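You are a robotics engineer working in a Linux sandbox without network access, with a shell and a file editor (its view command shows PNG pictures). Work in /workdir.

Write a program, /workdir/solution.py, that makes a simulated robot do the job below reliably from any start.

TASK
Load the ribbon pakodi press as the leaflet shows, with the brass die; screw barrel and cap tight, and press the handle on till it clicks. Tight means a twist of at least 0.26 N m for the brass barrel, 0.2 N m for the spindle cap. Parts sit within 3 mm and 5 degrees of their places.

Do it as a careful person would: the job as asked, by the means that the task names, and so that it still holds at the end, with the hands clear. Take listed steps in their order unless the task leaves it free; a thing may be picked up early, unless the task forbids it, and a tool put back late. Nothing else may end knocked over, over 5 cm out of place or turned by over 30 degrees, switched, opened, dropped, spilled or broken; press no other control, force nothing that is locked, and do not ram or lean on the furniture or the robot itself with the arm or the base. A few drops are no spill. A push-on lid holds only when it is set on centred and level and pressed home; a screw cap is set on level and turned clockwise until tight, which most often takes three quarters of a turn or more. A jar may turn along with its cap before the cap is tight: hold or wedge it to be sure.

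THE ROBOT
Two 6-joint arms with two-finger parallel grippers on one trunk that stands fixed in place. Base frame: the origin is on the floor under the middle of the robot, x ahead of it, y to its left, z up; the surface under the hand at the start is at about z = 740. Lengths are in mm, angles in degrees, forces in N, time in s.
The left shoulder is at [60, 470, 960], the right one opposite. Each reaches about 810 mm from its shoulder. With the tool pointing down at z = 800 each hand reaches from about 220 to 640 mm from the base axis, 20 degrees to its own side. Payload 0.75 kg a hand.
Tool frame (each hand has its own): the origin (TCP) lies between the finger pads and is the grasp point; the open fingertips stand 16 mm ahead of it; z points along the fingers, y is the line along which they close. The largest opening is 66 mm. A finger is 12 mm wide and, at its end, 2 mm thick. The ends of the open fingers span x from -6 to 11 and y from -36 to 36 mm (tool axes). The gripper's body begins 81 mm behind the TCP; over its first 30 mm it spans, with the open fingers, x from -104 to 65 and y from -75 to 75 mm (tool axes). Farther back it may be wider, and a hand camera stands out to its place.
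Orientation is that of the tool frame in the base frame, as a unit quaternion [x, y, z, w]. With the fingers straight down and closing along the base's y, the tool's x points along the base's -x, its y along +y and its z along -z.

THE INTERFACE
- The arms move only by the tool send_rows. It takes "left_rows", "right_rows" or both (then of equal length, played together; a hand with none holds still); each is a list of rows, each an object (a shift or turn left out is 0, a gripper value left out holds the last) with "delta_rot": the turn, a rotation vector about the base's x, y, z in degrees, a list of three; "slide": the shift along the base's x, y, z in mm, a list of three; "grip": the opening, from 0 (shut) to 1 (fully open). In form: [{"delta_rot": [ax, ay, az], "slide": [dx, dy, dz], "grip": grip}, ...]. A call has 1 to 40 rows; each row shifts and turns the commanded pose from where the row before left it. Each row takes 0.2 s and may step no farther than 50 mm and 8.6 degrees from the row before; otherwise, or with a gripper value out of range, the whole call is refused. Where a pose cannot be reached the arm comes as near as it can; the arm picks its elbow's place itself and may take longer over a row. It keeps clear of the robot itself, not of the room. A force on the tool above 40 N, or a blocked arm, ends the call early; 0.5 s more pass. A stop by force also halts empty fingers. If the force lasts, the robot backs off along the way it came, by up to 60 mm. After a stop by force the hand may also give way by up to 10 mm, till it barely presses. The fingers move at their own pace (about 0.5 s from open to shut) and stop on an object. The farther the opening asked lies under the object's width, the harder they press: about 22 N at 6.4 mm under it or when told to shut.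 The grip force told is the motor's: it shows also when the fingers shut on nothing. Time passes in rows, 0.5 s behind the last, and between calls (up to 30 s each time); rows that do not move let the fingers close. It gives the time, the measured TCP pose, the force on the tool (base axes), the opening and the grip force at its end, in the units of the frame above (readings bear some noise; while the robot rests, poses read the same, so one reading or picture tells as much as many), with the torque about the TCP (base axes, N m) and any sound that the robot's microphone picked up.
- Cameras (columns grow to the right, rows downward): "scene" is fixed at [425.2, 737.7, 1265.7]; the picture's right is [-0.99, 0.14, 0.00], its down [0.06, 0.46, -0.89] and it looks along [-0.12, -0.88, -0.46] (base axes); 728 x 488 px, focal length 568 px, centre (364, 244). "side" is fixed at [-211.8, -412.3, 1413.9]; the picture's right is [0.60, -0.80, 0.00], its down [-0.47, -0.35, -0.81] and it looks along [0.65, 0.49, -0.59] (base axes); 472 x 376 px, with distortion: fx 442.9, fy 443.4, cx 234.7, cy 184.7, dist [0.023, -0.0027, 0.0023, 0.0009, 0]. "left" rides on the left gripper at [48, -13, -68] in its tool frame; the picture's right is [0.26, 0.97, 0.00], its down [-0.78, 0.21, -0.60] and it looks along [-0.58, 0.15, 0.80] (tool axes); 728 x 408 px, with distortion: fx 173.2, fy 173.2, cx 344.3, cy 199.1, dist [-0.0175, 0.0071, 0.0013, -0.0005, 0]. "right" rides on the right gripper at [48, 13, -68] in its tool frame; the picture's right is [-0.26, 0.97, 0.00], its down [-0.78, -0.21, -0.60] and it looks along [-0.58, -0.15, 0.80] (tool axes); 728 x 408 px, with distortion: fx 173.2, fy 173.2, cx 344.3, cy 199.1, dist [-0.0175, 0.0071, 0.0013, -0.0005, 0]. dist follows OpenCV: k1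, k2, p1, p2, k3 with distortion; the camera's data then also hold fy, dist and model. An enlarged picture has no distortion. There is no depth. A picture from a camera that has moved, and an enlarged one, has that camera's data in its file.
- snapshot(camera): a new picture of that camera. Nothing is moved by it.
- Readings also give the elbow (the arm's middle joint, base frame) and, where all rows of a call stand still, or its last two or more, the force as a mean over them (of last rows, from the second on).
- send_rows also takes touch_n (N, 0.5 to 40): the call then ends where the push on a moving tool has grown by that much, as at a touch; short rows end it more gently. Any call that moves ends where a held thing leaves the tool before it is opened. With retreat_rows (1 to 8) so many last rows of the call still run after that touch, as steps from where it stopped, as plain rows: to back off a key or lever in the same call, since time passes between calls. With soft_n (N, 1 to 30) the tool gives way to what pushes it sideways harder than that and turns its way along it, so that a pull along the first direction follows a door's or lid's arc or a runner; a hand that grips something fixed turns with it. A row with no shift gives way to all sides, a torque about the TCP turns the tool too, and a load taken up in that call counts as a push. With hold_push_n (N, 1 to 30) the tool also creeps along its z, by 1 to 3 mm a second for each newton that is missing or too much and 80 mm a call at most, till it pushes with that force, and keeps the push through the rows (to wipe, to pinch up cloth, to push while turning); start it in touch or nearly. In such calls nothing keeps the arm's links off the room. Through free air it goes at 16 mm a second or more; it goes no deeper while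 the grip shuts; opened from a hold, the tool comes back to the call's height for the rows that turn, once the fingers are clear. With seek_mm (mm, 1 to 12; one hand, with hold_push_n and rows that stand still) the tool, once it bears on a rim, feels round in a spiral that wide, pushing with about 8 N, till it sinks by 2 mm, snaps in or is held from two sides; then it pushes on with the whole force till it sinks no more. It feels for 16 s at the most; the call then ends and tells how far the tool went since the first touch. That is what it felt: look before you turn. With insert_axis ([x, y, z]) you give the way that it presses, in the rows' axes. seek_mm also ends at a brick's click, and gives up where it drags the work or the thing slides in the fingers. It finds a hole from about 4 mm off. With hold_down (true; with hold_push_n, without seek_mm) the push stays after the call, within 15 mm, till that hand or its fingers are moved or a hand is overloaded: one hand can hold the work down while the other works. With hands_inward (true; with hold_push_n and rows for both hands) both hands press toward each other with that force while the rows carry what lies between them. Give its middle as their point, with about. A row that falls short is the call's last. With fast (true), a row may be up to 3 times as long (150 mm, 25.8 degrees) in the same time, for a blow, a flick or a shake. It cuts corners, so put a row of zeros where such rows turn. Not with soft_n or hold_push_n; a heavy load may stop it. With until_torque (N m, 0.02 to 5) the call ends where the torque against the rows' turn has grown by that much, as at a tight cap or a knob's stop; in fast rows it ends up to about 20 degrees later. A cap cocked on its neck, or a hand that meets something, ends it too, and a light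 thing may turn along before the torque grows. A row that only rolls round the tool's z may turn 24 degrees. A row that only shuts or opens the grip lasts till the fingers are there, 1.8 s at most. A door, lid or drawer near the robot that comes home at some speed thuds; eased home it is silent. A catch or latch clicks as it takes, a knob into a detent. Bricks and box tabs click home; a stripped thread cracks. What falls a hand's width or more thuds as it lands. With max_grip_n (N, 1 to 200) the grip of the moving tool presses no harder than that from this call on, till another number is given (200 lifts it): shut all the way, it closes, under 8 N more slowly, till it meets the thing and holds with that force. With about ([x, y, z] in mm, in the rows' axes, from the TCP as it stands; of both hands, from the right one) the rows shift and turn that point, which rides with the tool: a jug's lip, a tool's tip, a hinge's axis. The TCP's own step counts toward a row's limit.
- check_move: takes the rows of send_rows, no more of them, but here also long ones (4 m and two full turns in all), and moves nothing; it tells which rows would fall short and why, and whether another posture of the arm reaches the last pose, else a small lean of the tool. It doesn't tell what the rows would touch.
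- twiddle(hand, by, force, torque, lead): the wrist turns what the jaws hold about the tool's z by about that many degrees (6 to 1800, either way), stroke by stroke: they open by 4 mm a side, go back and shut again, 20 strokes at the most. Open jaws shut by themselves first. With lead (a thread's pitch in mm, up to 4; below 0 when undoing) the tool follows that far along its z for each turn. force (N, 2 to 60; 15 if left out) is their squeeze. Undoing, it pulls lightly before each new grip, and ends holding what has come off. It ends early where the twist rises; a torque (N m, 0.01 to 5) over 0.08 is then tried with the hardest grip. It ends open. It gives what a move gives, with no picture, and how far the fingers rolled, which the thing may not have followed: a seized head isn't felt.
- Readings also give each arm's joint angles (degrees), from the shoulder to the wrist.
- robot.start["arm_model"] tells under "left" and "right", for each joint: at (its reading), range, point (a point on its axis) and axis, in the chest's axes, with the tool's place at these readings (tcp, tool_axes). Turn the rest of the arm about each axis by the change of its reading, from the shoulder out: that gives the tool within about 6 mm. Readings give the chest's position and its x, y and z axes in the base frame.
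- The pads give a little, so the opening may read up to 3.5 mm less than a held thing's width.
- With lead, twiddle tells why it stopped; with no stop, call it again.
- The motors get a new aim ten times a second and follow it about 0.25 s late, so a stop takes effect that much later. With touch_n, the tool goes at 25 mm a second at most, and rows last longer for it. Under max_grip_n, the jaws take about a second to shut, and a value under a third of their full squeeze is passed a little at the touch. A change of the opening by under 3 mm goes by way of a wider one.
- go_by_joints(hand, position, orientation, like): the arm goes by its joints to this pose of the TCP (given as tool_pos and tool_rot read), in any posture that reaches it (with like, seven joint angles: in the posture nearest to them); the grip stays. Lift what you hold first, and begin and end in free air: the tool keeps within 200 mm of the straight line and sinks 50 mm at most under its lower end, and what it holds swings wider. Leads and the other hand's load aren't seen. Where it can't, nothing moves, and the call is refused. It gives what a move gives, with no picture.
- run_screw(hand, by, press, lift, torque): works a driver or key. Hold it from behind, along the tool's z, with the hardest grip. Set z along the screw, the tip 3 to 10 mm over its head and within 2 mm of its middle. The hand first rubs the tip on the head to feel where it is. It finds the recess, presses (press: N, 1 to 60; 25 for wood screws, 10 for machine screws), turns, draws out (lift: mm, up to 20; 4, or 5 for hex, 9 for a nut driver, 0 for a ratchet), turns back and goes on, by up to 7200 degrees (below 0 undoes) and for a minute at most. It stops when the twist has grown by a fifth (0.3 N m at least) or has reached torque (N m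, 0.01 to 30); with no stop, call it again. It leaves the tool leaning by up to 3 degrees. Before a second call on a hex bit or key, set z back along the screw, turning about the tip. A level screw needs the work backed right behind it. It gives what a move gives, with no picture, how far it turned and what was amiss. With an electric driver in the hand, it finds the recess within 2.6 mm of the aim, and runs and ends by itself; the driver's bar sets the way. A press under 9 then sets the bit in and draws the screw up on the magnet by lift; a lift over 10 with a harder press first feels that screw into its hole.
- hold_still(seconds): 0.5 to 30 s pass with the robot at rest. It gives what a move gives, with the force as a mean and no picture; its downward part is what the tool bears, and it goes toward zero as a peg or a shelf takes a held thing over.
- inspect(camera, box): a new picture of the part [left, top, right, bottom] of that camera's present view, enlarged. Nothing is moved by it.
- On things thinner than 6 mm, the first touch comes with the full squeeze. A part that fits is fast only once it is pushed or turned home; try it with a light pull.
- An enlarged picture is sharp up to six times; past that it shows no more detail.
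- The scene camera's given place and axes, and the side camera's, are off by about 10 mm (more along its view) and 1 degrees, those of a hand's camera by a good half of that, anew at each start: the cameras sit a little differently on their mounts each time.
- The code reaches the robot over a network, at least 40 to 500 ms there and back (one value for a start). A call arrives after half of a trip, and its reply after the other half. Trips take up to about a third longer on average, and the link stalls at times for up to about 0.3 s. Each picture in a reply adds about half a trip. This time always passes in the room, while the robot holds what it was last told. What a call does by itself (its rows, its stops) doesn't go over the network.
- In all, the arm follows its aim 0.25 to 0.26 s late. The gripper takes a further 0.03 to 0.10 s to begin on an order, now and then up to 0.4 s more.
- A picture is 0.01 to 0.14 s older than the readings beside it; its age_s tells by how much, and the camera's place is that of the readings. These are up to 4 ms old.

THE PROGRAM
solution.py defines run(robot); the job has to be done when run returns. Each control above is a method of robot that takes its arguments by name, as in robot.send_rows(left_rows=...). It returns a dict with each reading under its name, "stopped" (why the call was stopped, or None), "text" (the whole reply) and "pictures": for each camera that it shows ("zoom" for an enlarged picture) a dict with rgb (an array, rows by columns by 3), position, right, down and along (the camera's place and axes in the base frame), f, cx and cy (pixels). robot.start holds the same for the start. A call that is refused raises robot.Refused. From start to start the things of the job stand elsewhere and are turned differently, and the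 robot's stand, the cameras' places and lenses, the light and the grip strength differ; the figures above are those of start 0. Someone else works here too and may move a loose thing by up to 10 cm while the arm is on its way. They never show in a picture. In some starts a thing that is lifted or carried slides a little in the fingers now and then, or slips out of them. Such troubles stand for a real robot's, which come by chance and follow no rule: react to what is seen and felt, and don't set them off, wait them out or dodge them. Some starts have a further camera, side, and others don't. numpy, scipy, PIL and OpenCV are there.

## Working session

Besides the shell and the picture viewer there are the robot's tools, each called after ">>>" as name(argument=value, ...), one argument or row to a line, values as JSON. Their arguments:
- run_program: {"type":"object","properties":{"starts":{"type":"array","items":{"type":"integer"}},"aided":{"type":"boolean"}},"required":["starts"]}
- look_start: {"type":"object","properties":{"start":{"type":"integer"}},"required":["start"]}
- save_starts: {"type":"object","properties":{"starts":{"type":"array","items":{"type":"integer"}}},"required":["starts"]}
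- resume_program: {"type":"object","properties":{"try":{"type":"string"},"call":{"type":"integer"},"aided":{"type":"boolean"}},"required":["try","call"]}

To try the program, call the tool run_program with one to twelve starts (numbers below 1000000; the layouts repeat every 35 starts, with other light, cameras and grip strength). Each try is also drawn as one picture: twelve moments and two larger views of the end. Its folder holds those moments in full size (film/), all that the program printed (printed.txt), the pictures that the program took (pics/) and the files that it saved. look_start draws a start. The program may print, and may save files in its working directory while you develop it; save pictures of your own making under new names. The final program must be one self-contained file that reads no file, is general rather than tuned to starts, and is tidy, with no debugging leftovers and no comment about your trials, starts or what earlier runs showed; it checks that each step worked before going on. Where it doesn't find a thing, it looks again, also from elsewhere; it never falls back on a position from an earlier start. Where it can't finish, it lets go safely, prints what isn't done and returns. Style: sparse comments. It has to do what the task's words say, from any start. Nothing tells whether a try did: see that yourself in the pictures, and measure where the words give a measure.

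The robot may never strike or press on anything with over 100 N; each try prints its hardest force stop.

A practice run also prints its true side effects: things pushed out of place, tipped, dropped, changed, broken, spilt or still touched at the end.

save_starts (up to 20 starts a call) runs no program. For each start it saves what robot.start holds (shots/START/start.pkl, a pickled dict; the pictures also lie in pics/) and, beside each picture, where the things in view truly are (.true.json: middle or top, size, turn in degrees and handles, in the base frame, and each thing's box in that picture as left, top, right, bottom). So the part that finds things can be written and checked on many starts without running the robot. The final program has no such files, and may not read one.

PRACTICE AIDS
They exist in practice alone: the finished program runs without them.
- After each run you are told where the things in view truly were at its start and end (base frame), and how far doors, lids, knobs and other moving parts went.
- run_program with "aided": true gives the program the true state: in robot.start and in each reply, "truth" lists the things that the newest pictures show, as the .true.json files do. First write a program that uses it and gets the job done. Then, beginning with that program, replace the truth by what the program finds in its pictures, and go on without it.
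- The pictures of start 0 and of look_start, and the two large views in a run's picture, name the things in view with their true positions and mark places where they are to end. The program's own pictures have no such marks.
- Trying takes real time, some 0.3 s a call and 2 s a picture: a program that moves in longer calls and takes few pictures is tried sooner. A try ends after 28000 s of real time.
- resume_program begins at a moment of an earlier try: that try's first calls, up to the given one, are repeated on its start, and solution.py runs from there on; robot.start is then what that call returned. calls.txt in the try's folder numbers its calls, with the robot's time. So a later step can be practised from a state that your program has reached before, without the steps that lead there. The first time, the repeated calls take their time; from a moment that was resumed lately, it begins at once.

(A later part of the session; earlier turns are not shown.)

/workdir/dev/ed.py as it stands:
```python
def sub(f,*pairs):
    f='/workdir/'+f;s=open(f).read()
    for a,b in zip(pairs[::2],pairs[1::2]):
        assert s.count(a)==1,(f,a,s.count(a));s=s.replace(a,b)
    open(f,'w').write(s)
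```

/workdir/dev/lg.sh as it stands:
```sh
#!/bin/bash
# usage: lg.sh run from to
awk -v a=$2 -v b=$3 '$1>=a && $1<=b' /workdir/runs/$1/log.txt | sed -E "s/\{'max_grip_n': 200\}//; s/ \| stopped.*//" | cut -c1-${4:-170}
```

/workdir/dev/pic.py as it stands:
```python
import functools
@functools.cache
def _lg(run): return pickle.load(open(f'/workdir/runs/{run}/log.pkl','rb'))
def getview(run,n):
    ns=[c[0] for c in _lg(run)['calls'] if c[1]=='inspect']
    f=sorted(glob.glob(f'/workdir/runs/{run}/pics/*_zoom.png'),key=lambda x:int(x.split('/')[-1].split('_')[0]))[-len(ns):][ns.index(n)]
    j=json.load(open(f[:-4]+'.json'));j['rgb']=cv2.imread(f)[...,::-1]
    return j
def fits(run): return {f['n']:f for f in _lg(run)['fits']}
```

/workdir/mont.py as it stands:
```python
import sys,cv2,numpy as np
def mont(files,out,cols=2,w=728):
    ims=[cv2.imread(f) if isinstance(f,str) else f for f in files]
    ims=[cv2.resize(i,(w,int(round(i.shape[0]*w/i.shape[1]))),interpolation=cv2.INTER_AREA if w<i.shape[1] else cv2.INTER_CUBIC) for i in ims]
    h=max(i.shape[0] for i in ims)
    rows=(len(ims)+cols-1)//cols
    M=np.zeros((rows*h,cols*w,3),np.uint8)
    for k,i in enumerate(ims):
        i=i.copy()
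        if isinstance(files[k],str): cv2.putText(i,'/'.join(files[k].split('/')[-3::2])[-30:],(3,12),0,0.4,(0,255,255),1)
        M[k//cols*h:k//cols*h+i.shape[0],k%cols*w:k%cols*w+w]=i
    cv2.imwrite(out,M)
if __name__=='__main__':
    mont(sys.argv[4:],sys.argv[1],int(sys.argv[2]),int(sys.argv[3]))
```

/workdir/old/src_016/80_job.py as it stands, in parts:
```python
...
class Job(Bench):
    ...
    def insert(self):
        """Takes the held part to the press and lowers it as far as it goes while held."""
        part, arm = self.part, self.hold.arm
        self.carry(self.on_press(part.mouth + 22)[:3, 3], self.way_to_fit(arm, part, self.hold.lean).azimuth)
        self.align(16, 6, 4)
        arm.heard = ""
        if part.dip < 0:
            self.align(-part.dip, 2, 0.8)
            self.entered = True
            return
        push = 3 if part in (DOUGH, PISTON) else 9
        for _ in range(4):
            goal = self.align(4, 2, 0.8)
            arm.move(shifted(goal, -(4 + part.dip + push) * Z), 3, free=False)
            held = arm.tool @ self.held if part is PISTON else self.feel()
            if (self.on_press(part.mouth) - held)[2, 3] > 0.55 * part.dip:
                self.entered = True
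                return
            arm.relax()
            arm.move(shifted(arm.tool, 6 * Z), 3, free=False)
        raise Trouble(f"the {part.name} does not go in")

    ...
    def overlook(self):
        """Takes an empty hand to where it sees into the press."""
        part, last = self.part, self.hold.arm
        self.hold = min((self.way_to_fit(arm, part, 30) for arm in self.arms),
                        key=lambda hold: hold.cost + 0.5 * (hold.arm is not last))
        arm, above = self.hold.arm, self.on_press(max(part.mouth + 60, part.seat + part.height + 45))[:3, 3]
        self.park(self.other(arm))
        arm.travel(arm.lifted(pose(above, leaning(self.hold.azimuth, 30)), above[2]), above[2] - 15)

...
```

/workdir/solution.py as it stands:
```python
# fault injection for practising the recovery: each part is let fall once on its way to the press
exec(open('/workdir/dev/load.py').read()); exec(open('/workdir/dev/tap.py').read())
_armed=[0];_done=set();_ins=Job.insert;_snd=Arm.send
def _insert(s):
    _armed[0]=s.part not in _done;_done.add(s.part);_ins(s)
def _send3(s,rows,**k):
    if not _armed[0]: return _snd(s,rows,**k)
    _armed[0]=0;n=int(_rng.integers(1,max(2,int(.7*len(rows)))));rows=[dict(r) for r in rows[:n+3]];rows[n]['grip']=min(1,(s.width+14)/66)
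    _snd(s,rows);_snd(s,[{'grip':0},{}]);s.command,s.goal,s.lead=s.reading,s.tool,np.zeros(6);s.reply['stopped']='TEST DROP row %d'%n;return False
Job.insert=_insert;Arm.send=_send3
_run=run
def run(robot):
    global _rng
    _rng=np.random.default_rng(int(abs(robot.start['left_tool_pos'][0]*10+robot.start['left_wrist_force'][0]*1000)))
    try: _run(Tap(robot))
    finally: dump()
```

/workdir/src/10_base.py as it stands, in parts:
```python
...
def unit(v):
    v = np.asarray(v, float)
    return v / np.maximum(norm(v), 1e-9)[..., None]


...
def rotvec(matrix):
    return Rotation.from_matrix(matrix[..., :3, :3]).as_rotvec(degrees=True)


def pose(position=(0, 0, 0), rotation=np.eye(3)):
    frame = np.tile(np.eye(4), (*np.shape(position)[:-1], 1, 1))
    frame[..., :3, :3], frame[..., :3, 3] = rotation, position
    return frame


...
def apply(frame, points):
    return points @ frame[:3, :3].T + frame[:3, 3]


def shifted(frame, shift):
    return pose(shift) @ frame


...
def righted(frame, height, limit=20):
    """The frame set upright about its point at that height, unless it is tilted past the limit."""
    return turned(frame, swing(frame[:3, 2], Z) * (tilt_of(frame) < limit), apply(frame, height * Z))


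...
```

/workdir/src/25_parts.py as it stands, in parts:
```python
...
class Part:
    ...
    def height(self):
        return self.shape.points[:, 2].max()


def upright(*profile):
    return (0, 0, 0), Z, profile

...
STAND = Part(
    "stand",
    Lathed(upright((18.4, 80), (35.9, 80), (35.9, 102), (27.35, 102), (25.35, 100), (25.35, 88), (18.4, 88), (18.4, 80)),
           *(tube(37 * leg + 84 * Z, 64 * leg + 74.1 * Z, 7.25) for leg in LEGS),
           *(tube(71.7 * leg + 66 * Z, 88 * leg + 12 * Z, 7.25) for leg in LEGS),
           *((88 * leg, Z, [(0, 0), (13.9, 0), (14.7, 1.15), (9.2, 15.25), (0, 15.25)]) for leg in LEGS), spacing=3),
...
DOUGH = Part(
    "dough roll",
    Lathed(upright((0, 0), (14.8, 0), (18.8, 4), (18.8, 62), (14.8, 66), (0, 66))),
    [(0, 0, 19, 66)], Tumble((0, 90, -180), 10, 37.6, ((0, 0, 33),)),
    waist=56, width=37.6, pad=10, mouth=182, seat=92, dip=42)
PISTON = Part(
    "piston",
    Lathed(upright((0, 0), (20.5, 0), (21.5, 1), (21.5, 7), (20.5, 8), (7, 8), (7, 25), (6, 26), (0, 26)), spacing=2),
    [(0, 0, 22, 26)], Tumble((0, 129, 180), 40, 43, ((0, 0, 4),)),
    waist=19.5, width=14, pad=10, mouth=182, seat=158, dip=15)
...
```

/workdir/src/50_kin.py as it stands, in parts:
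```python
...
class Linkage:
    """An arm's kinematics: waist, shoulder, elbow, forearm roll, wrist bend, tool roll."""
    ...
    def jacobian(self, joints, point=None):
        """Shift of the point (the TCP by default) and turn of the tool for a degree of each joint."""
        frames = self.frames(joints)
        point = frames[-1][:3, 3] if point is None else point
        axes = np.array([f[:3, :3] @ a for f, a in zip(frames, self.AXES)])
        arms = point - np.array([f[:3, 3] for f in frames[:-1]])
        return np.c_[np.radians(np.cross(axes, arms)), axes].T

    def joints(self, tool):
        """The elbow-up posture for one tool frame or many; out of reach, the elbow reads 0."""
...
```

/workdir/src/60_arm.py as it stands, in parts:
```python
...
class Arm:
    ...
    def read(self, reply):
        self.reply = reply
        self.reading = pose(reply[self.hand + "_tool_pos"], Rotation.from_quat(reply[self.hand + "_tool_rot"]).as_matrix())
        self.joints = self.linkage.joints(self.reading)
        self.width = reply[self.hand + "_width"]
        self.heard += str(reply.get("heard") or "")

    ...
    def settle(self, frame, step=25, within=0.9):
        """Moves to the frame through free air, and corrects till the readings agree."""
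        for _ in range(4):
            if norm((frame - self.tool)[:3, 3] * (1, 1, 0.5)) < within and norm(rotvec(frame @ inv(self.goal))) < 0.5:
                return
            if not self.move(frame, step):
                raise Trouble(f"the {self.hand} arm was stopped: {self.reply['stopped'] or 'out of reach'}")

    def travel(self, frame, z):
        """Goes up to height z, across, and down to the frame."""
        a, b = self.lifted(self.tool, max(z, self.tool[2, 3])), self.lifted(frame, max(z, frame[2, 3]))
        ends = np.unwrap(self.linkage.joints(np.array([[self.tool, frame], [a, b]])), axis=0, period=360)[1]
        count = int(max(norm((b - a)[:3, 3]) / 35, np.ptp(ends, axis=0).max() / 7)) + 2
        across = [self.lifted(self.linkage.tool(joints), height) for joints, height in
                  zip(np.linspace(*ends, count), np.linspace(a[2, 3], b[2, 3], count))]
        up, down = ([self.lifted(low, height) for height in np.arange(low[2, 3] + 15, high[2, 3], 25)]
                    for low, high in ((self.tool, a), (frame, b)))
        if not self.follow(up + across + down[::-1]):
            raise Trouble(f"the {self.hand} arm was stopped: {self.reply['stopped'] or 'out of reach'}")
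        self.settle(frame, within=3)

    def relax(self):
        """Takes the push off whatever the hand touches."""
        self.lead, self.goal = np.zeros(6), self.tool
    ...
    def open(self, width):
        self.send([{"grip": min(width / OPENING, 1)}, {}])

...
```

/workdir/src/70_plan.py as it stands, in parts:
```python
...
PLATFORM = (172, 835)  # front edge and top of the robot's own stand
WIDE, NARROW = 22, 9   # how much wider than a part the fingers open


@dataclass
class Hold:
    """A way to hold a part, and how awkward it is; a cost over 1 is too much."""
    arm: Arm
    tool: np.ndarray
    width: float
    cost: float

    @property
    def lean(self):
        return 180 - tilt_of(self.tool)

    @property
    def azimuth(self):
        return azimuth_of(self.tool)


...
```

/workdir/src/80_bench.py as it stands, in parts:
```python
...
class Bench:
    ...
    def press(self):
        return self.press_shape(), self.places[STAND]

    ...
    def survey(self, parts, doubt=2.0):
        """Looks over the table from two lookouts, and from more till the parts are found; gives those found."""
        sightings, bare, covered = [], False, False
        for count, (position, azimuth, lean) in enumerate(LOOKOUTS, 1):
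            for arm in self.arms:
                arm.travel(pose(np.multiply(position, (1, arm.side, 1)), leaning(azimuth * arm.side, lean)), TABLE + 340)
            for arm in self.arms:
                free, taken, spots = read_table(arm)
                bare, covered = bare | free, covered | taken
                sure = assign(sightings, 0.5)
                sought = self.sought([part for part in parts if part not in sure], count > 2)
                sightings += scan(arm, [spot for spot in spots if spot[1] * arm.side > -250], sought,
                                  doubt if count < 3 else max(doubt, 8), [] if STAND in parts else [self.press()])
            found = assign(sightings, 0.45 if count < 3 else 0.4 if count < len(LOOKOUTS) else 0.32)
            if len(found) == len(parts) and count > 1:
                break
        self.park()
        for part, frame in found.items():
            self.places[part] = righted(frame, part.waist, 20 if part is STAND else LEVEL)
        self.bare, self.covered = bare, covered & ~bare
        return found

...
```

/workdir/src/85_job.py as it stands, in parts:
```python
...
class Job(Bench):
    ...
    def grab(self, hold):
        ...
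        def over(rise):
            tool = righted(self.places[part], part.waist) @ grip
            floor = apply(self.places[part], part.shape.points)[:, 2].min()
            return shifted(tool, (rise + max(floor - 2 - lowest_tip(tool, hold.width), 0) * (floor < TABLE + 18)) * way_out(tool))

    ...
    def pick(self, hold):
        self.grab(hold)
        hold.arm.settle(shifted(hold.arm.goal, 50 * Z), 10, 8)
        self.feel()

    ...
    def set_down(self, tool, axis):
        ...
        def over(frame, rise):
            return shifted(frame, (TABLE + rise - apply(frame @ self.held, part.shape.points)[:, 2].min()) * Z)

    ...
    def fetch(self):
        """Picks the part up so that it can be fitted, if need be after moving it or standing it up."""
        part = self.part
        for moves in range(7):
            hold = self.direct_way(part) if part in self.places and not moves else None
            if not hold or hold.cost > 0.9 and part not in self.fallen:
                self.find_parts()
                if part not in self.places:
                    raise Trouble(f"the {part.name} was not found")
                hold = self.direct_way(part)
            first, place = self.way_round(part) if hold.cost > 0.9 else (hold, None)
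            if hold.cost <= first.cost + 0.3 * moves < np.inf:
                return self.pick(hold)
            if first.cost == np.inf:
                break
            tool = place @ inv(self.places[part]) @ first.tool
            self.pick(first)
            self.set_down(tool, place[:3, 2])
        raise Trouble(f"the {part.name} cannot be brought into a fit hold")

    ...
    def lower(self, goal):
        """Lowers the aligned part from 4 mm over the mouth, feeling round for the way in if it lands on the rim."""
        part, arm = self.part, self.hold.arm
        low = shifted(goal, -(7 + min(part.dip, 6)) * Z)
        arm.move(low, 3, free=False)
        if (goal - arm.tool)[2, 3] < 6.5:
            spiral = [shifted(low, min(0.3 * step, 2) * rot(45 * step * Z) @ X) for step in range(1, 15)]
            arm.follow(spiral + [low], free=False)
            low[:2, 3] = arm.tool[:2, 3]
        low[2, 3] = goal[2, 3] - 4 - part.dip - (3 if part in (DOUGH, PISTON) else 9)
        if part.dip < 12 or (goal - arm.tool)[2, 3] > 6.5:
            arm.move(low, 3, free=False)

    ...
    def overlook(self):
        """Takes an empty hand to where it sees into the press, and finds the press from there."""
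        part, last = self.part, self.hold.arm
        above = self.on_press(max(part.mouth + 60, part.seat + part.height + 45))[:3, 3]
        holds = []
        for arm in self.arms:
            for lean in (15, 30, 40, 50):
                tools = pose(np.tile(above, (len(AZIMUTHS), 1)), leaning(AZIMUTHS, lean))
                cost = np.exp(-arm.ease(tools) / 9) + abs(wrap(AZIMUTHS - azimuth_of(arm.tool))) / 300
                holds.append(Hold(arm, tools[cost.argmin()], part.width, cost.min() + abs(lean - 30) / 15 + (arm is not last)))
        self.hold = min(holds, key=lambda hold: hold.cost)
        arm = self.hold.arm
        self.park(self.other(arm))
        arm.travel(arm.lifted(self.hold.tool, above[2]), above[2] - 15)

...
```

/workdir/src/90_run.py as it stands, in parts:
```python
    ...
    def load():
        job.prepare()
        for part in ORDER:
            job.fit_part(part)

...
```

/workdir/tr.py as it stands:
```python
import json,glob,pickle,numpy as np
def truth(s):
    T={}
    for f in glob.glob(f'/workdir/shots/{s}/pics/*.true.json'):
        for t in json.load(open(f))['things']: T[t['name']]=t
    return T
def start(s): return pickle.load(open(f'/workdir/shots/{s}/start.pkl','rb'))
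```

```bash
cd /workdir; dev/lg.sh 028_start194 1722 1744 150; echo; dev/lg.sh 028_start192 2822 2843 150; echo; dev/lg.sh 028_start181 1975 1999 150
```

```text
1722 r t2018 n2 p 391.6 31.7 1043.0 az 40.3 err -0.3 0.5 3.1 / 0.1 -0.4 -0.0 F 4 4 1 M 0.02 0.07 -0.04 w 23.0 25.9 
1723 r t2019 n2 p 391.0 31.8 1042.0 az 40.5 err -0.8 0.6 2.2 / -0.1 -0.2 0.2 F -1 -0 1 M -0.01 -0.05 0.00 w 23.0 26.0 
1724 r t2020 n2 p 391.9 31.1 1041.6 az 40.3 err 0.1 -0.1 1.7 / -0.2 -0.1 -0.0 F -0 1 1 M -0.13 -0.03 -0.11 w 23.0 26.2 
1725 fit handle 0.57 at 396.1 34.6 1019.3 d 0.0 0.0 -0.0 tilt -0.2 -0.1 yaw -37.2
1726 fit Lathed 0.53 at 395.2 35.9 739.1 d -0.7 1.2 0.4 tilt 0.1 0.0 yaw 53.6
1727 r t2022 n2 p 392.1 30.1 1040.3 az 40.2 err 0.8 -1.8 -0.1 / -0.3 0.2 -0.1 F -1 -3 -1 M 0.12 -0.04 0.11 w 23.0 26.1 
1728 r t2024 n2 p 390.6 32.5 1041.7 az 40.2 err -0.7 0.6 1.4 / -0.3 0.2 -0.1 F -4 -7 -2 M 0.19 0.02 0.07 w 23.0 25.4 
1729 r t2025 n2 p 390.7 33.0 1040.1 az 40.3 err -0.6 1.1 -0.2 / -0.0 0.0 0.0 F 0 2 2 M -0.10 0.10 -0.11 w 23.0 25.8 
1730 r t2026 n2 p 391.6 31.8 1042.5 az 40.3 err 0.4 -0.1 2.2 / 0.1 0.0 0.0 F 4 6 -0 M -0.02 -0.03 0.00 w 23.0 26.4 
1731 fit handle 0.56 at 395.7 35.3 1020.3 d -0.0 -0.0 0.0 tilt -0.0 -0.1 yaw -37.2
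1732 fit Lathed 0.54 at 395.5 35.4 738.6 d 0.0 0.0 -0.4 tilt 0.1 0.1 yaw 53.6
1733 r t2028 n2 p 391.3 31.1 1042.1 az 40.3 err -0.3 -0.5 2.2 / 0.2 -0.1 -0.0 F 2 3 2 M -0.08 0.09 -0.06 w 23.0 25.6 
1734 r t2029 n2 p 391.4 31.7 1040.5 az 40.5 err -0.3 0.1 0.6 / -0.0 -0.0 0.1 F -2 -2 -1 M 0.11 -0.08 0.08 w 23.0 26.1 
1735 fit handle 0.58 at 395.5 35.2 1018.3 d 0.0 -0.0 -0.0 tilt -0.1 -0.1 yaw -37.0
1736 fit Lathed 0.54 at 395.9 35.7 739.2 d 0.1 0.6 0.6 tilt 0.1 -0.0 yaw 53.6
1737 r t2032 n6 p 392.4 32.6 1033.8 az 40.8 err 0.8 0.8 6.4 / 0.3 -0.3 0.3 F -1 -1 7 M -0.19 0.19 -0.08 w 23.0 25.8 
1738 r t2034 n5 p 393.4 33.1 1033.0 az 40.9 err 1.7 1.3 16.5 / 0.9 -1.0 0.4 F -4 -4 13 M -0.23 0.15 -0.10 w 23.0 26.0 
1739 fit handle 0.28 at 396.9 36.2 1011.4 d -1.0 -0.7 0.5 tilt -1.1 1.2 yaw -36.5
1741 fit handle 0.60 at 396.5 35.8 1011.2 d -0.0 -0.0 -0.0 tilt -2.5 3.3 yaw -35.9
1742 r t2037 n1 p 392.4 32.2 1025.7 az 41.0 err -1.0 -0.9 -7.3 / -1.1 0.5 0.2 F -2 -4 -5 M 0.12 -0.08 0.13 w 23.0 26.2 
1743 r t2038 n3 p 393.3 31.5 1040.3 az 40.9 err 0.9 -0.7 2.6 / -0.1 -0.2 -0.2 F 0 0 -4 M 0.11 -0.10 0.07 w 23.0 26.1 
1744 fit handle 0.56 at 396.3 33.7 1018.4 d -0.0 -0.0 -0.0 tilt -3.7 3.5 yaw -36.0
1744 ## TROUBLE in insert the handle has turned in the fingers

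2822 fit Lathed 0.58 at 372.3 -32.8 739.5 d -0.1 -0.6 0.1 tilt -0.1 -0.0 yaw 20.7
2823 r t2922 n4 p 369.3 -31.5 1048.3 az 9.9 err 1.4 1.7 3.0 / -0.3 0.4 0.0 F 4 9 1 M -0.13 0.12 -0.06 w 23.0 32.3 
2824 r t2923 n2 p 367.7 -32.9 1048.6 az 9.7 err -0.2 0.4 3.4 / -0.1 0.3 -0.2 F 4 9 1 M -0.14 0.11 -0.09 w 23.0 33.1 
2825 r t2924 n2 p 367.9 -32.5 1047.8 az 9.9 err 0.1 0.7 2.6 / -0.0 0.1 -0.0 F 2 5 0 M 0.02 0.07 0.03 w 23.0 33.0 
2826 r t2925 n2 p 368.1 -32.9 1048.1 az 9.9 err 0.3 0.3 2.9 / -0.1 -0.1 -0.0 F 4 8 0 M 0.00 0.08 -0.04 w 23.0 33.0 
2827 fit handle 0.65 at 372.5 -32.1 1021.4 d 0.0 -0.1 -0.0 tilt -0.1 -0.1 yaw 105.0
2828 fit Lathed 0.60 at 372.3 -33.1 739.6 d 0.1 -0.8 0.1 tilt -0.2 0.2 yaw 20.7
2829 r t2927 n2 p 367.7 -34.0 1044.3 az 9.9 err -1.0 -1.0 -1.0 / -0.3 0.2 0.0 F 2 3 2 M -0.10 0.12 -0.10 w 23.0 33.5 
2830 r t2928 n2 p 368.0 -33.9 1048.1 az 9.8 err -0.7 -1.0 2.8 / -0.4 0.1 -0.0 F -3 -6 -4 M 0.11 -0.12 0.08 w 23.0 32.9 
2831 r t2929 n2 p 368.3 -33.4 1048.2 az 10.0 err -0.3 -0.5 2.9 / -0.0 -0.0 0.1 F -1 -1 1 M -0.10 0.02 -0.06 w 23.0 33.3 
2832 r t2930 n2 p 368.6 -32.6 1046.9 az 9.9 err -0.0 0.4 1.6 / -0.1 -0.0 0.1 F -2 -2 0 M -0.15 0.03 -0.11 w 23.0 33.0 
2833 fit handle 0.63 at 373.0 -31.8 1020.2 d -0.0 0.0 0.0 tilt -0.3 -0.1 yaw 105.1
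2834 fit Lathed 0.60 at 372.5 -33.0 739.6 d -0.5 -0.9 0.0 tilt -0.2 0.1 yaw 20.7
2835 r t2932 n6 p 370.0 -30.7 1040.3 az 10.2 err 1.3 2.2 8.0 / 0.3 -0.6 0.3 F -2 1 7 M -0.20 0.19 -0.17 w 23.0 33.1 
2836 r t2936 n16 p 369.9 -31.5 1039.5 az 10.2 err 1.1 1.4 7.2 / 0.3 -0.3 0.3 F -3 -3 4 M -0.08 0.17 -0.02 w 23.0 32.5 
2837 r t2937 n2 p 374.0 -30.7 1037.4 az 10.2 err 4.1 0.8 16.1 / 0.8 -1.2 0.2 F -1 -2 9 M -0.23 0.12 -0.11 w 23.0 32.9 
2838 fit handle 0.11 at 380.4 -29.7 1015.2 d 1.5 -0.2 4.4 tilt -4.0 -3.4 yaw 105.8
2840 fit handle 0.60 at 373.5 -30.8 1012.3 d -0.3 -0.0 0.1 tilt -3.9 16.7 yaw 111.7
2841 r t2939 n1 p 374.3 -30.7 1037.2 az 10.3 err 0.3 0.0 -0.2 / -0.2 -0.0 0.2 F -2 -3 -2 M 0.00 -0.01 0.02 w 22.8 33.6 
2842 r t2940 n5 p 376.0 -30.5 1048.6 az 10.5 err 1.7 0.2 0.1 / 0.2 -0.2 0.2 F -0 1 -4 M 0.11 -0.10 0.09 w 22.8 32.7 
2843 fit handle 0.57 at 375.6 -30.6 1023.5 d -0.1 0.0 0.1 tilt -4.0 16.6 yaw 112.1
2843 ## TROUBLE in insert the handle has turned in the fingers

1975 fit Lathed 0.50 at 492.4 -6.9 740.5 d -0.6 0.9 -0.1 tilt 0.3 0.2 yaw 24.6
1976 fit spindle cap 0.46 at 494.1 -8.4 934.9 d -0.0 -0.0 0.0 tilt -1.0 0.7 yaw -105.1
1977 fit Lathed 0.50 at 492.5 -6.9 740.3 d -0.7 1.1 -0.2 tilt 0.3 0.2 yaw 24.6
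1978 r t2261 n2 p 491.1 -9.3 949.5 az 45.0 err 0.1 0.8 0.7 / -0.1 0.3 0.0 F 8 8 -2 M -0.15 0.05 0.02 w 58.7 19.8 
1979 r t2262 n2 p 490.8 -10.5 948.4 az 45.0 err -0.2 -0.4 -0.4 / -0.2 0.1 0.0 F 6 6 -2 M -0.05 0.10 0.01 w 58.7 20.4 
1980 fit spindle cap 0.44 at 493.1 -8.3 925.8 d 0.0 0.0 -0.0 tilt -0.2 0.1 yaw -105.0
1981 fit Lathed 0.56 at 493.0 -7.0 740.3 d -0.2 0.9 0.0 tilt 0.3 0.1 yaw 24.6
1982 r t2265 n6 p 492.2 -8.6 942.2 az 44.9 err 0.9 1.4 6.3 / 0.5 -0.5 -0.1 F -2 -1 5 M -0.14 0.22 0.03 w 58.7 19.9 
1983 r t2267 n4 p 493.0 -7.8 941.4 az 45.0 err 1.7 2.2 11.5 / 1.0 -1.0 0.0 F -2 -2 11 M -0.18 0.20 -0.01 w 58.7 19.7 
1984 fit spindle cap 0.46 at 494.2 -6.8 919.2 d -1.3 -1.5 0.3 tilt -4.8 4.0 yaw -104.5
1985 r t2268 n1 p 492.4 -6.9 943.3 az 44.9 err -0.6 0.9 2.0 / -0.2 -0.2 -0.1 F -4 -5 -3 M 0.10 -0.05 0.02 w 58.7 20.0 
1986 r t2270 n6 p 490.9 -5.2 953.7 az 44.8 err -1.5 1.7 -1.7 / -0.1 -0.2 -0.1 F 2 3 -6 M 0.09 -0.10 0.01 w 58.7 20.4 
1987 fit spindle cap 0.49 at 492.4 -4.4 931.5 d -0.0 -0.1 -0.0 tilt -5.1 3.8 yaw -104.8
1988 fit Lathed 0.49 at 492.9 -6.9 739.9 d -0.6 1.0 -0.4 tilt 0.4 0.1 yaw 24.6
1989 r t2272 n4 p 488.6 -10.7 947.3 az 44.9 err -1.8 0.1 -0.5 / -0.2 -0.1 0.1 F 8 8 -3 M -0.06 0.16 0.00 w 58.7 19.9 
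1990 r t2274 n2 p 489.8 -11.6 947.3 az 44.9 err -0.7 -0.8 -0.4 / 0.0 -0.0 0.1 F -4 -4 -2 M 0.00 -0.05 0.01 w 58.7 19.8 
1991 r t2275 n2 p 490.6 -10.6 948.4 az 44.9 err 0.1 0.2 0.6 / 0.1 -0.2 0.1 F -6 -7 -3 M 0.11 -0.06 0.03 w 58.7 19.8 
1992 fit spindle cap 0.46 at 493.6 -7.7 926.5 d 0.0 0.1 -0.0 tilt 0.2 -0.2 yaw -104.8
1993 fit Lathed 0.50 at 493.1 -7.4 740.0 d -0.2 0.6 0.2 tilt 0.1 0.1 yaw 24.6
1994 r t2278 n6 p 492.7 -8.5 940.7 az 44.8 err 2.3 2.3 5.8 / 0.3 -0.3 -0.0 F -2 -3 5 M -0.17 0.17 0.00 w 58.7 20.0 
1995 r t2279 n4 p 493.4 -8.2 940.7 az 45.0 err 2.9 2.6 11.8 / 0.6 -0.5 0.1 F -4 -3 9 M -0.19 0.18 -0.04 w 58.7 20.0 
1996 fit spindle cap 0.46 at 494.9 -6.5 918.5 d -1.6 -1.5 -0.3 tilt -5.8 6.3 yaw -103.9
1997 r t2281 n1 p 494.3 -7.4 943.3 az 45.0 err 0.9 0.8 2.6 / -0.0 -0.3 0.0 F -4 -5 -3 M 0.10 -0.04 -0.02 w 58.7 20.0 
1998 r t2283 n7 p 495.6 -5.7 954.0 az 45.2 err 1.3 1.7 -1.9 / -0.6 -0.0 0.2 F 1 2 -6 M 0.06 -0.08 0.01 w 58.7 19.9 
1999 fit spindle cap 0.45 at 497.1 -4.5 931.8 d -0.2 -0.2 0.0 tilt -6.7 6.2 yaw -103.7
1999 ## TROUBLE in insert the spindle cap has turned in the fingers
```

```bash
cd /workdir; cat dev/ins.py; cat dev/load.py; ls runs | tail -40
```

```text
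exec(open('/workdir/dev/load.py').read());exec(open('/workdir/dev/pic.py').read())
PN={p.name:p for p in ORDER}
for run in sys.argv[1:]:
    run=run.split('/')[-1];L=_lg(run);F=L['fits'];C={c[0]:c for c in L['calls']};out=[]
    for a,b,c in zip(F,F[1:],F[2:]):
        p=PN.get(a['name'])
        if p in(BARREL,CAP,HANDLE) and b['name']=='Lathed' and b['n']==a['n']+1 and c['name']==a['name']:
            gap=a['F'][2,3]-apply(b['F'],p.mouth*Z)[2];dz=(c['F']-a['F'])[2,3]
            k=C[b['n']+1][2];rows=k.get('left_rows') or k.get('right_rows') or []
            if 0<gap<8 and sum(r.get('slide',[0,0,0])[2] for r in rows)<-14:
                off=a['F'][:2,3]-apply(b['F'],p.mouth*Z)[:2];mv=(c['F']-a['F'])[:2,3]
                out.append('%s off%.1f end%.1f deep%.1f tilt%.0f'%(p.name[-3:],norm(off),norm(off+mv),-gap-dz,norm(swing(Z,c['F'][:3,2]))))
    print(run[-3:],' | '.join(out));_lg.cache_clear()
import sys,glob,pickle,json
sys.path.insert(0,'/workdir')
for _f in sorted(glob.glob('/workdir/src/*.py')): exec(compile(open(_f).read(),_f,'exec'))
from mont import mont
from tr import truth,start
np.set_printoptions(suppress=True,linewidth=200,precision=2)
NAMES={STAND:'press stand',DIE:'slotted die',BARREL:'brass barrel',DOUGH:'dough roll',PISTON:'brass piston',CAP:'spindle cap',HANDLE:'cross handle'}
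def tframe(t):
    y=t['yaw'];c=np.array([*t['centre'][:2],t['foot_top_z'][0]])
    F=pose(c,rot(Z*y))
    return F@pose([0,-22,0],rot(Z*90)) if t['name']=='press stand' else F@pose(rotation=rot(Z*90)) if t['name']=='cross handle' else F
def draw(view,items,scale=1,gamma=0.7):
    im=(255*(view.rgb[...,::-1]/255.)**gamma).astype('uint8')
    im=cv2.resize(im,None,fx=scale,fy=scale,interpolation=cv2.INTER_CUBIC)
    for k,it in enumerate(items):
        _,px,_=outline(view,*it)
        for u in (px+.5)*scale-.5: cv2.circle(im,tuple(int(x*16) for x in u),16,[(255,0,255),(255,255,0),(0,0,255)][k%3],-1,cv2.LINE_AA,4)
    return im
class Fake:
    def __init__(s,n): s.start=start(n)
016_start142
016_start143
016_start145
016_start146
016_start147
017_start140
018_start140
019_start146
020_start148
020_start149
020_start150
020_start151
020_start152
020_start153
021_start155
022_start154
022_start156
022_start162
022_start167
022_start168
022_start170
022_start171
022_start174
022_start177
022_start183
023_start174
024_start174
025_start175
025_start180
025_start181
025_start186
025_start187
026_start175
026_start180
027_start180
028_start181
028_start186
028_start187
028_start192
028_start194
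```

```bash
cd /workdir; cat > dev/ins.py <<'E'
exec(open('/workdir/dev/load.py').read());exec(open('/workdir/dev/pic.py').read())
import os
PN={p.name:p for p in ORDER}
for run in sys.argv[1:]:
    if not os.path.exists(run+'/log.pkl'): continue
    run=run.split('/')[-1];L=_lg(run);F=L['fits'];C={c[0]:c for c in L['calls']};out=[]
    for a,b,c in zip(F,F[1:],F[2:]):
        p=PN.get(a['name'])
        if p in(BARREL,CAP,HANDLE) and b['name']=='Lathed' and b['n']==a['n']+1 and c['name']==a['name']:
            gap=a['F'][2,3]-apply(b['F'],p.mouth*Z)[2];dz=(c['F']-a['F'])[2,3]
            n=c['n']-1
            if not(0<gap<8 and dz<-3.5 and -gap-dz>-2): continue
            k=C[n][2];h='left' if 'left_rows' in k else 'right';rows=k.get(h+'_rows')
            if not rows or abs(C[n][3][h+'_wrist_force'][2])<3: continue
            rad=unit(a['F'][:2,3]-(60,470*(1 if h=='left' else -1)));B=np.array([rad,[-rad[1],rad[0]]])
            off=a['F'][:2,3]-apply(b['F'],p.mouth*Z)[:2];mv=(c['F']-a['F'])[:2,3]
            spiral=any(len(C[j][2].get(h+'_rows',[]))==16 for j in range(b['n'],c['n']))
            out.append('%s%s d%.1f t(%s)'%(p.name[-3:],'@'*spiral,-gap-dz,' '.join('%.0f'%x for x in np.degrees(B@c['F'][:2,2]))))
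    print(run[:3],run[-3:],' | '.join(out));_lg.cache_clear()
E
python3 dev/ins.py runs/016* runs/020* runs/022* runs/026* runs/027* runs/028_start{181,194,192}
```

```text
016 109 rel d5.0 t(0 -0) | cap d6.0 t(1 1) | dle d14.9 t(-1 0)
016 121 rel d4.5 t(0 -0) | cap d1.8 t(2 1) | cap d5.5 t(-0 0)
016 133 rel d4.5 t(-0 -0) | cap d1.6 t(-0 -1) | cap d1.0 t(0 -0) | cap d4.6 t(0 0)
016 140 rel d4.1 t(-0 0)
016 141 rel d5.6 t(1 0) | cap d5.2 t(1 0) | dle d14.9 t(0 0)
016 142 rel d5.3 t(0 -0) | cap d5.9 t(1 -1)
016 143 rel d4.3 t(-0 0) | cap d5.4 t(1 1) | dle d14.4 t(0 0)
016 145 rel d5.1 t(1 -1) | cap d3.4 t(8 1)
016 146 rel d4.5 t(-0 0)
016 147 rel d3.9 t(1 -0)
020 148 rel d4.3 t(1 0) | cap d4.8 t(1 0)
020 149 rel d5.7 t(1 0) | dle d14.4 t(1 -0)
020 150 rel d4.6 t(0 0) | cap d6.1 t(1 -2) | dle d14.9 t(0 0)
020 151 rel d5.2 t(1 0) | cap d6.0 t(0 -1) | dle d14.6 t(1 -0)
020 152 rel d4.3 t(-0 0) | cap@ d3.6 t(3 2) | cap d5.3 t(0 -0) | dle@ d12.4 t(0 0)
020 153 cap d5.2 t(0 -0) | dle d14.4 t(0 -0)
022 154 rel d2.8 t(-3 0)
022 156 rel d4.1 t(-0 -0) | cap d6.6 t(0 -1) | dle d14.6 t(1 -0)
022 162 rel d3.7 t(0 -0) | dle d14.6 t(0 0)
022 167 rel d4.9 t(-0 -0) | cap d7.1 t(3 -3) | cap d5.7 t(2 -1) | dle d14.9 t(0 -0)
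022 168 rel d4.3 t(0 0)
022 170 rel d4.9 t(-0 -0) | cap d6.2 t(0 -1) | dle d14.6 t(1 0)
022 171 rel d4.9 t(-0 -0) | cap d5.3 t(0 -0) | dle d14.8 t(1 -0)
022 174 
022 177 rel d3.9 t(1 -0) | cap d5.1 t(0 0) | dle d14.4 t(3 6) | dle d14.6 t(1 0)
022 183 rel d3.6 t(0 0) | cap d5.1 t(0 0) | dle d11.6 t(2 1)
026 175 rel d4.5 t(0 0) | cap d5.2 t(0 0) | dle d14.7 t(1 0)
026 180 
027 180 
028 181 rel d4.9 t(1 0) | cap d3.1 t(6 0) | cap d3.5 t(9 -1) | cap d4.2 t(1 -1) | dle d14.3 t(1 -0)
028 194 rel d4.6 t(-0 -0) | cap d4.7 t(0 1) | dle d12.9 t(2 4) | dle d11.0 t(3 -1) | dle d2.8 t(2 -0) | dle d14.7 t(0 0)
028 192 rel@ d-1.1 t(-1 0) | rel@ d1.1 t(-1 0) | rel@ d2.8 t(-0 0) | cap d4.5 t(0 0) | dle@ d-0.6 t(1 5) | dle@ d10.0 t(3 -2)
```

```bash
cd /workdir; cat dev/pic.py | head -20; cat > dev/stiff.py <<'E'
exec(open('/workdir/dev/load.py').read());exec(open('/workdir/dev/pic.py').read())
for run in sys.argv[1:]:
    run=run.split('/')[-1];L=_lg(run)
    for h in HANDS:
        lk=Linkage(start(0),h);cmd=np.eye(4);D=[];T=[];LV=[];first=True
        for n,name,k,r in L['calls']:
            if name!='send_rows' or h+'_rows' not in k: continue
            if r['stopped'] or 'out of reach' in r['text']: break
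            lk.shoulder=np.array(start(0)['arm_model'][h]['point'][1])+r['chest position']
            rd=pose(r[h+'_tool_pos'],Rotation.from_quat(r[h+'_tool_rot']).as_matrix())
            for row in k[h+'_rows']:
                cmd=pose(cmd[:3,3]+row.get('slide',(0,0,0)),rot(np.array(row.get('delta_rot',(0,0,0.))))@cmd[:3,:3])
            if first: cmd=shifted(rd,5*Z);first=False
            q=lk.joints(rd);J=lk.jacobian(q)
            tau=np.degrees(J[:3].T)@r[h+'_wrist_force']/1000+J[3:].T@r[h+'_moment']
            D.append(np.r_[(rd-cmd)[:3,3],rotvec(rd@inv(cmd))]);T.append(tau);LV.append(J)
        D,T,LV=map(np.array,(D,T,LV));W=np.array([1,1,1,5,5,5])
        A=np.concatenate([LV*T[:,None,:],(LV*LV[:,2:3,:])[:,:,1:3],np.tile(np.eye(6),(len(D),1,1))],2)*W[None,:,None]
        x=least_squares(lambda x:(A@x-D*W).ravel(),np.zeros(14),loss='soft_l1').x
        print(run,h,len(D),'deg/Nm',x[:6].round(3).tolist(),'sag',x[6:8],'res',np.median(abs(A@x-D*W),0))
    _lg.cache_clear()
E
python3 dev/stiff.py runs/020_start15[0-3] runs/022_start156
```

```text
import functools
@functools.cache
def _lg(run): return pickle.load(open(f'/workdir/runs/{run}/log.pkl','rb'))
def getview(run,n):
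    ns=[c[0] for c in _lg(run)['calls'] if c[1]=='inspect']
    f=sorted(glob.glob(f'/workdir/runs/{run}/pics/*_zoom.png'),key=lambda x:int(x.split('/')[-1].split('_')[0]))[-len(ns):][ns.index(n)]
    j=json.load(open(f[:-4]+'.json'));j['rgb']=cv2.imread(f)[...,::-1]
    return j
def fits(run): return {f['n']:f for f in _lg(run)['fits']}
020_start150 left 68 deg/Nm [0.007, 0.675, -0.313, 0.255, 0.274, -2.498] sag [-0.13  0.04] res [1.42 1.22 1.62 1.38 3.51 1.57]
020_start150 right 330 deg/Nm [-0.055, 0.387, -0.092, 0.362, 0.173, 4.478] sag [-0.17 -0.05] res [0.99 1.   1.7  1.98 1.81 1.3 ]
020_start151 left 246 deg/Nm [-0.019, 0.479, -0.351, -0.025, 0.243, 2.454] sag [-0.14 -0.  ] res [1.17 1.31 3.89 1.89 3.09 1.46]
020_start151 right 227 deg/Nm [-0.048, 0.39, -0.1, 0.826, 0.178, 5.051] sag [-0.15 -0.02] res [0.83 1.06 1.87 2.17 2.01 1.23]
020_start152 left 257 deg/Nm [-0.008, 0.478, -0.501, -0.147, 0.285, 1.877] sag [-0.15 -0.01] res [1.3  1.57 3.9  1.3  2.39 1.25]
020_start152 right 245 deg/Nm [0.03, 0.342, -0.197, 0.453, 0.131, 2.581] sag [-0.14 -0.06] res [1.62 0.76 3.35 2.06 1.71 1.21]
020_start153 left 220 deg/Nm [-0.069, 0.434, -0.102, 0.605, 0.345, 4.55] sag [-0.15 -0.04] res [0.94 0.92 1.9  2.34 3.31 1.8 ]
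020_start153 right 250 deg/Nm [0.0, 0.384, -0.35, -0.153, 0.218, 0.808] sag [-0.13 -0.02] res [1.27 1.34 3.05 1.45 3.7  1.23]
022_start156 left 234 deg/Nm [0.008, 0.37, -0.334, -0.064, 0.149, 2.732] sag [-0.15 -0.03] res [1.1  1.38 3.27 1.84 2.39 1.24]
022_start156 right 217 deg/Nm [-0.063, 0.39, 0.039, 0.206, 0.215, 6.947] sag [-0.16 -0.05] res [0.81 0.76 1.88 2.22 2.16 1.46]
```

```bash
cd /workdir; cat dev/ed.py; cp -r src old/src_028; python3 - <<'E'
exec(open('/workdir/dev/ed.py').read())
sub('src/60_arm.py','''        self.settle(frame, within=3)

''','''        self.settle(frame, within=3)
        self.command, self.drift = shifted(self.command, -self.drift), np.zeros(3)

''')
sub('src/80_bench.py','''            self.places[part] = righted(frame, part.waist, 20 if part is STAND else LEVEL)
''','''            frame = righted(frame, part.waist, 20 if part is STAND else LEVEL)
            self.places[part] = shifted(frame, max(TABLE - part.lowest(frame), 0) * Z)
''')
sub('src/25_parts.py','''        return self.shape.points[:, 2].max()
''','''        return self.shape.points[:, 2].max()

    def lowest(self, frame):
        return apply(frame, self.shape.points)[:, 2].min()
''')
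sub('src/85_job.py','floor = apply(self.places[part], part.shape.points)[:, 2].min()','floor = part.lowest(self.places[part])',
'(TABLE + rise - apply(frame @ self.held, part.shape.points)[:, 2].min())','(TABLE + rise - part.lowest(frame @ self.held))',
'''            if hold.cost <= first.cost + 0.3 * moves < np.inf:
                return self.pick(hold)
            if first.cost == np.inf:
                break
''','''            if min(hold.cost, first.cost) > HOPELESS:
                break
            if hold.cost <= first.cost + 0.3 * moves:
                return self.pick(hold)
''',
'''        low[2, 3] = goal[2, 3] - 4 - part.dip - (3 if part in (DOUGH, PISTON) else 9)
''','''        push = 3 if part in (DOUGH, PISTON) else 9
        low[:2, 3] -= 0.3 * push * goal[:2, 2]  # a leaning wrist gives way forward under the push
        low[2, 3] = goal[2, 3] - 4 - part.dip - push
''',
'"""Takes an empty hand to where it sees into the press, and finds the press from there."""','"""Takes an empty hand to where it sees into the press."""')
sub('src/70_plan.py','''WIDE, NARROW = 22, 9   # how much wider than a part the fingers open
''','''WIDE, NARROW = 22, 9   # how much wider than a part the fingers open
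HOPELESS = 50          # a hold that costs more is not tried
''','a cost over 1 is too much','a cost under 1 is comfortable')
E
cat dev/mock.py | head -60; OMP_NUM_THREADS=1 timeout 500 python3 dev/mock.py 34 14 8 40 75 110 | tail -12
```

```text
def sub(f,*pairs):
    f='/workdir/'+f;s=open(f).read()
    for a,b in zip(pairs[::2],pairs[1::2]):
        assert s.count(a)==1,(f,a,s.count(a));s=s.replace(a,b)
    open(f,'w').write(s)
exec(open('/workdir/dev/load.py').read())
import traceback,io,contextlib
class Mock:
    class Refused(Exception): pass
    def __init__(s,n):
        s.start=start(n);T=s.T=truth(n);s.P={p:tframe(T[k]) for p,k in NAMES.items()}
        s.A={h:Arm(s,h) for h in HANDS};s.F={h:s.A[h].tool for h in HANDS};s.w={h:66 for h in HANDS};s.held={h:None for h in HANDS}
        s.turn={BARREL:0,CAP:0};s.on=[];s.t=0;s.worst={};s.note=[]
        s.extra=[(*T['sev die']['centre'][:2],25,770)];s.leaf=[]
        if 'leaflet' in T:
            L=tframe(T['leaflet']);ax=L[:3,1]*np.sign(L[0,1])
            s.leaf=[(*(L[:3,3]+u*L[:3,0]+d*ax)[:2],20,740+top) for u in range(-190,191,20) for d,top in((-76,50),(-30,120),(10,190),(60,270))]
    def lay(s,p,t,yaw,at):
        if t==-180: t=0
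        if t==-90: t=90;yaw+=180
        s.P[p]=shifted(resting(p,t,[yaw])[0],np.r_[at[:2],0])
    def rec(s,k,v):
        if v<s.worst.get(k,(1e9,))[0]: s.worst[k]=(round(float(v)),(s.job.part.name[-3:] if s.job.part else '-'))
    def send_rows(s,left_rows=None,right_rows=None,**k):
        h='left' if left_rows else 'right';rows=left_rows or right_rows;assert 0<len(rows)<=40;M=.1;heard=None;a=s.A[h]
        json.dumps(rows)
        for r in rows:
            sl,dr=np.array(r.get('slide',[0,0,0.])),np.array(r.get('delta_rot',[0,0,0.]));assert norm(sl)<=50 and norm(dr)<=8.6
            F=s.F[h]=pose(s.F[h][:3,3]+sl,rot(dr)@s.F[h][:3,:3]);s.t+=.2
            if s.held[h]:
                p,H=s.held[h];G=F@H
                if p not in s.on:
                    s.P[p]=G
                    if p.twist and norm((G-s.P[STAND])[:2,3])<3 and G[2,3]<TABLE+p.mouth-p.dip: s.on.append(p)
                    if p is HANDLE and norm((G-s.P[STAND])[:2,3])<3 and G[2,3]<TABLE+p.seat: heard='snap'
                if p in s.on:
                    s.turn[p]=min(s.turn[p]-dr[2],1080);s.P[p]=shifted(s.P[STAND],(p.seat+6-s.turn[p]/180)*Z);M=.7 if s.turn[p]==1080 else .1
            if 'grip' in r:
                w=r['grip']*66;s.w[h]=w
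                if s.held[h] and w>1:
                    p=s.held[h][0];s.held[h]=None
                    if norm((s.P[p]-s.P[STAND])[:2,3])<3:
                        if not p.twist: s.on.append(p);s.P[p][:3,3]=s.P[STAND][:3,3]+p.seat*Z
                    else:
                        G=s.P[p];t0=np.degrees(np.arctan2(-G[2,0],G[2,2]));t=min(p.tumble.tilts,key=lambda t:abs(wrap(t-t0)));s.lay(p,t,azimuth_of(G),apply(G,p.shape.middle));s.note.append('(%s>%.0f)'%(p.name[-3:],t0))
                elif not s.held[h]:
                    for p in ORDER:
                        if w<1 and p is s.job.part: s.held[h]=(p,inv(F)@s.P[p])
                if s.held[h]: s.w[h]=s.job.hold.width-(5 if s.held[h][0] is DOUGH else 1)
            cur=s.job.part;near=norm((F-s.P[STAND])[:2,3])<40
            ob=np.array(s.extra+[(*apply(G,np.array([x,y,0]))[:2],rr,G[2,3]+t) for p,G in s.P.items() if p is not cur and not(near and (p is STAND or p in s.on)) for x,y,rr,t in p.bulk])
            s.rec('clear',clearance(a,F,s.w[h],ob));J=a.linkage.joints(F);m=np.minimum(J-(-175,-90,8,-175,3,-175),(175,81.2,166,175,126,175)-J);s.rec('lim%d'%m.argmin(),m.min())
            if s.leaf: s.rec('leaf',clearance(a,shifted(F,0*Z),s.w[h],np.array(s.leaf)) if F[0,3]>480 and F[2,3]>800 else 99)
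            if s.held[h] and not near and s.P[cur][2,3]>TABLE+45:
                G=s.P[cur];o=np.array(list(ob)+s.leaf);s.rec('load',np.hypot(np.maximum(norm(o[:,:2]-G[:2,3])-o[:,2]-(54 if cur is HANDLE else 28),0),np.maximum(G[2,3]-o[:,3],0)).min())
            B=[hand_balls(s.A[x],s.F[x],66)[0] for x in HANDS];s.rec('hands',norm(B[0][:,None]-B[1]).min()-84)
        s.t+=.8;rep={'stopped':None,'text':'','clock':s.t,'heard':heard}
        for x in HANDS: rep|={x+'_tool_pos':s.F[x][:3,3],x+'_tool_rot':Rotation.from_matrix(s.F[x][:3,:3]).as_quat(),x+'_width':s.w[x],x+'_gripper_force':20*bool(s.held[x]),x+'_moment':[0,0,M],x+'_wrist_force':[0,0,0]}
        return rep
def see(arm,shape,guess,spread,tilt,screens=(),above=0):
    p=next((p for p in ORDER if p.shape is shape),STAND);F=arm.robot.P[p].copy()
    if p not in (HANDLE,STAND): F[:3,:3]=rot(swing(unit(guess[:3,2]),F[:3,2]))@guess[:3,:3]
    pts=apply(guess,shape.points[shape.points[:,2]>above]);v=View(arm.lens,arm.camera);vis=v.inside(v.project(pts)).mean()
    arm.robot.rec('vis',100*vis);arm.robot.rec('pts',len(outline(v,shape,guess,[*screens,(Fingers(arm.width),arm.tool)])[0]))
    return (F,.7) if norm((F-guess)[:3,3])<3*spread+8 and vis>.15 else (guess,0)
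34 6 t868 l54/0.7 l30/0.5 (rel>-0) r40/0.2 l30/0.5 (oll>0) r40/0.1 r40/0.1 r40/0.3 r45/0.5 | 
14 6 t788 l40/0.3 l50/0.7 l50/0.2 r45/0.2 r45/0.5 r50/0.3 | vis 38dle
 8 6 t812 l45/0.2 l30/0.4 (rel>-0) r45/0.2 l50/0.2 r40/0.2 r40/0.2 r45/0.5 | pts 36oll
40 6 t869 [barrel 180] l40/0.1 l15/1.5 (rel>180) l59/1.1 (rel>88) l42/0.4 (rel>-0) l40/0.1 l40/0.1 r40/0.1 r35/0.2 r40/0.3 | 
75 6 t814 [barrel 180] l40/0.1 l59/1.2 (rel>88) l42/0.4 (rel>-0) l40/0.1 l40/0.1 r40/0.1 r35/0.2 r40/0.3 | 
110 6 t812 [barrel 180] l40/0.1 l45/1.2 (rel>100) l42/0.4 (rel>-0) l40/0.1 l40/0.1 r40/0.1 r35/0.2 r40/0.3 | 
```

```bash
cd /workdir; cp dev/sol_dev.py solution.py; cat solution.py
```

```text
exec(open('/workdir/dev/load.py').read()); exec(open('/workdir/dev/tap.py').read())
_run=run
def run(robot):
    try: _run(Tap(robot))
    finally: dump()
```

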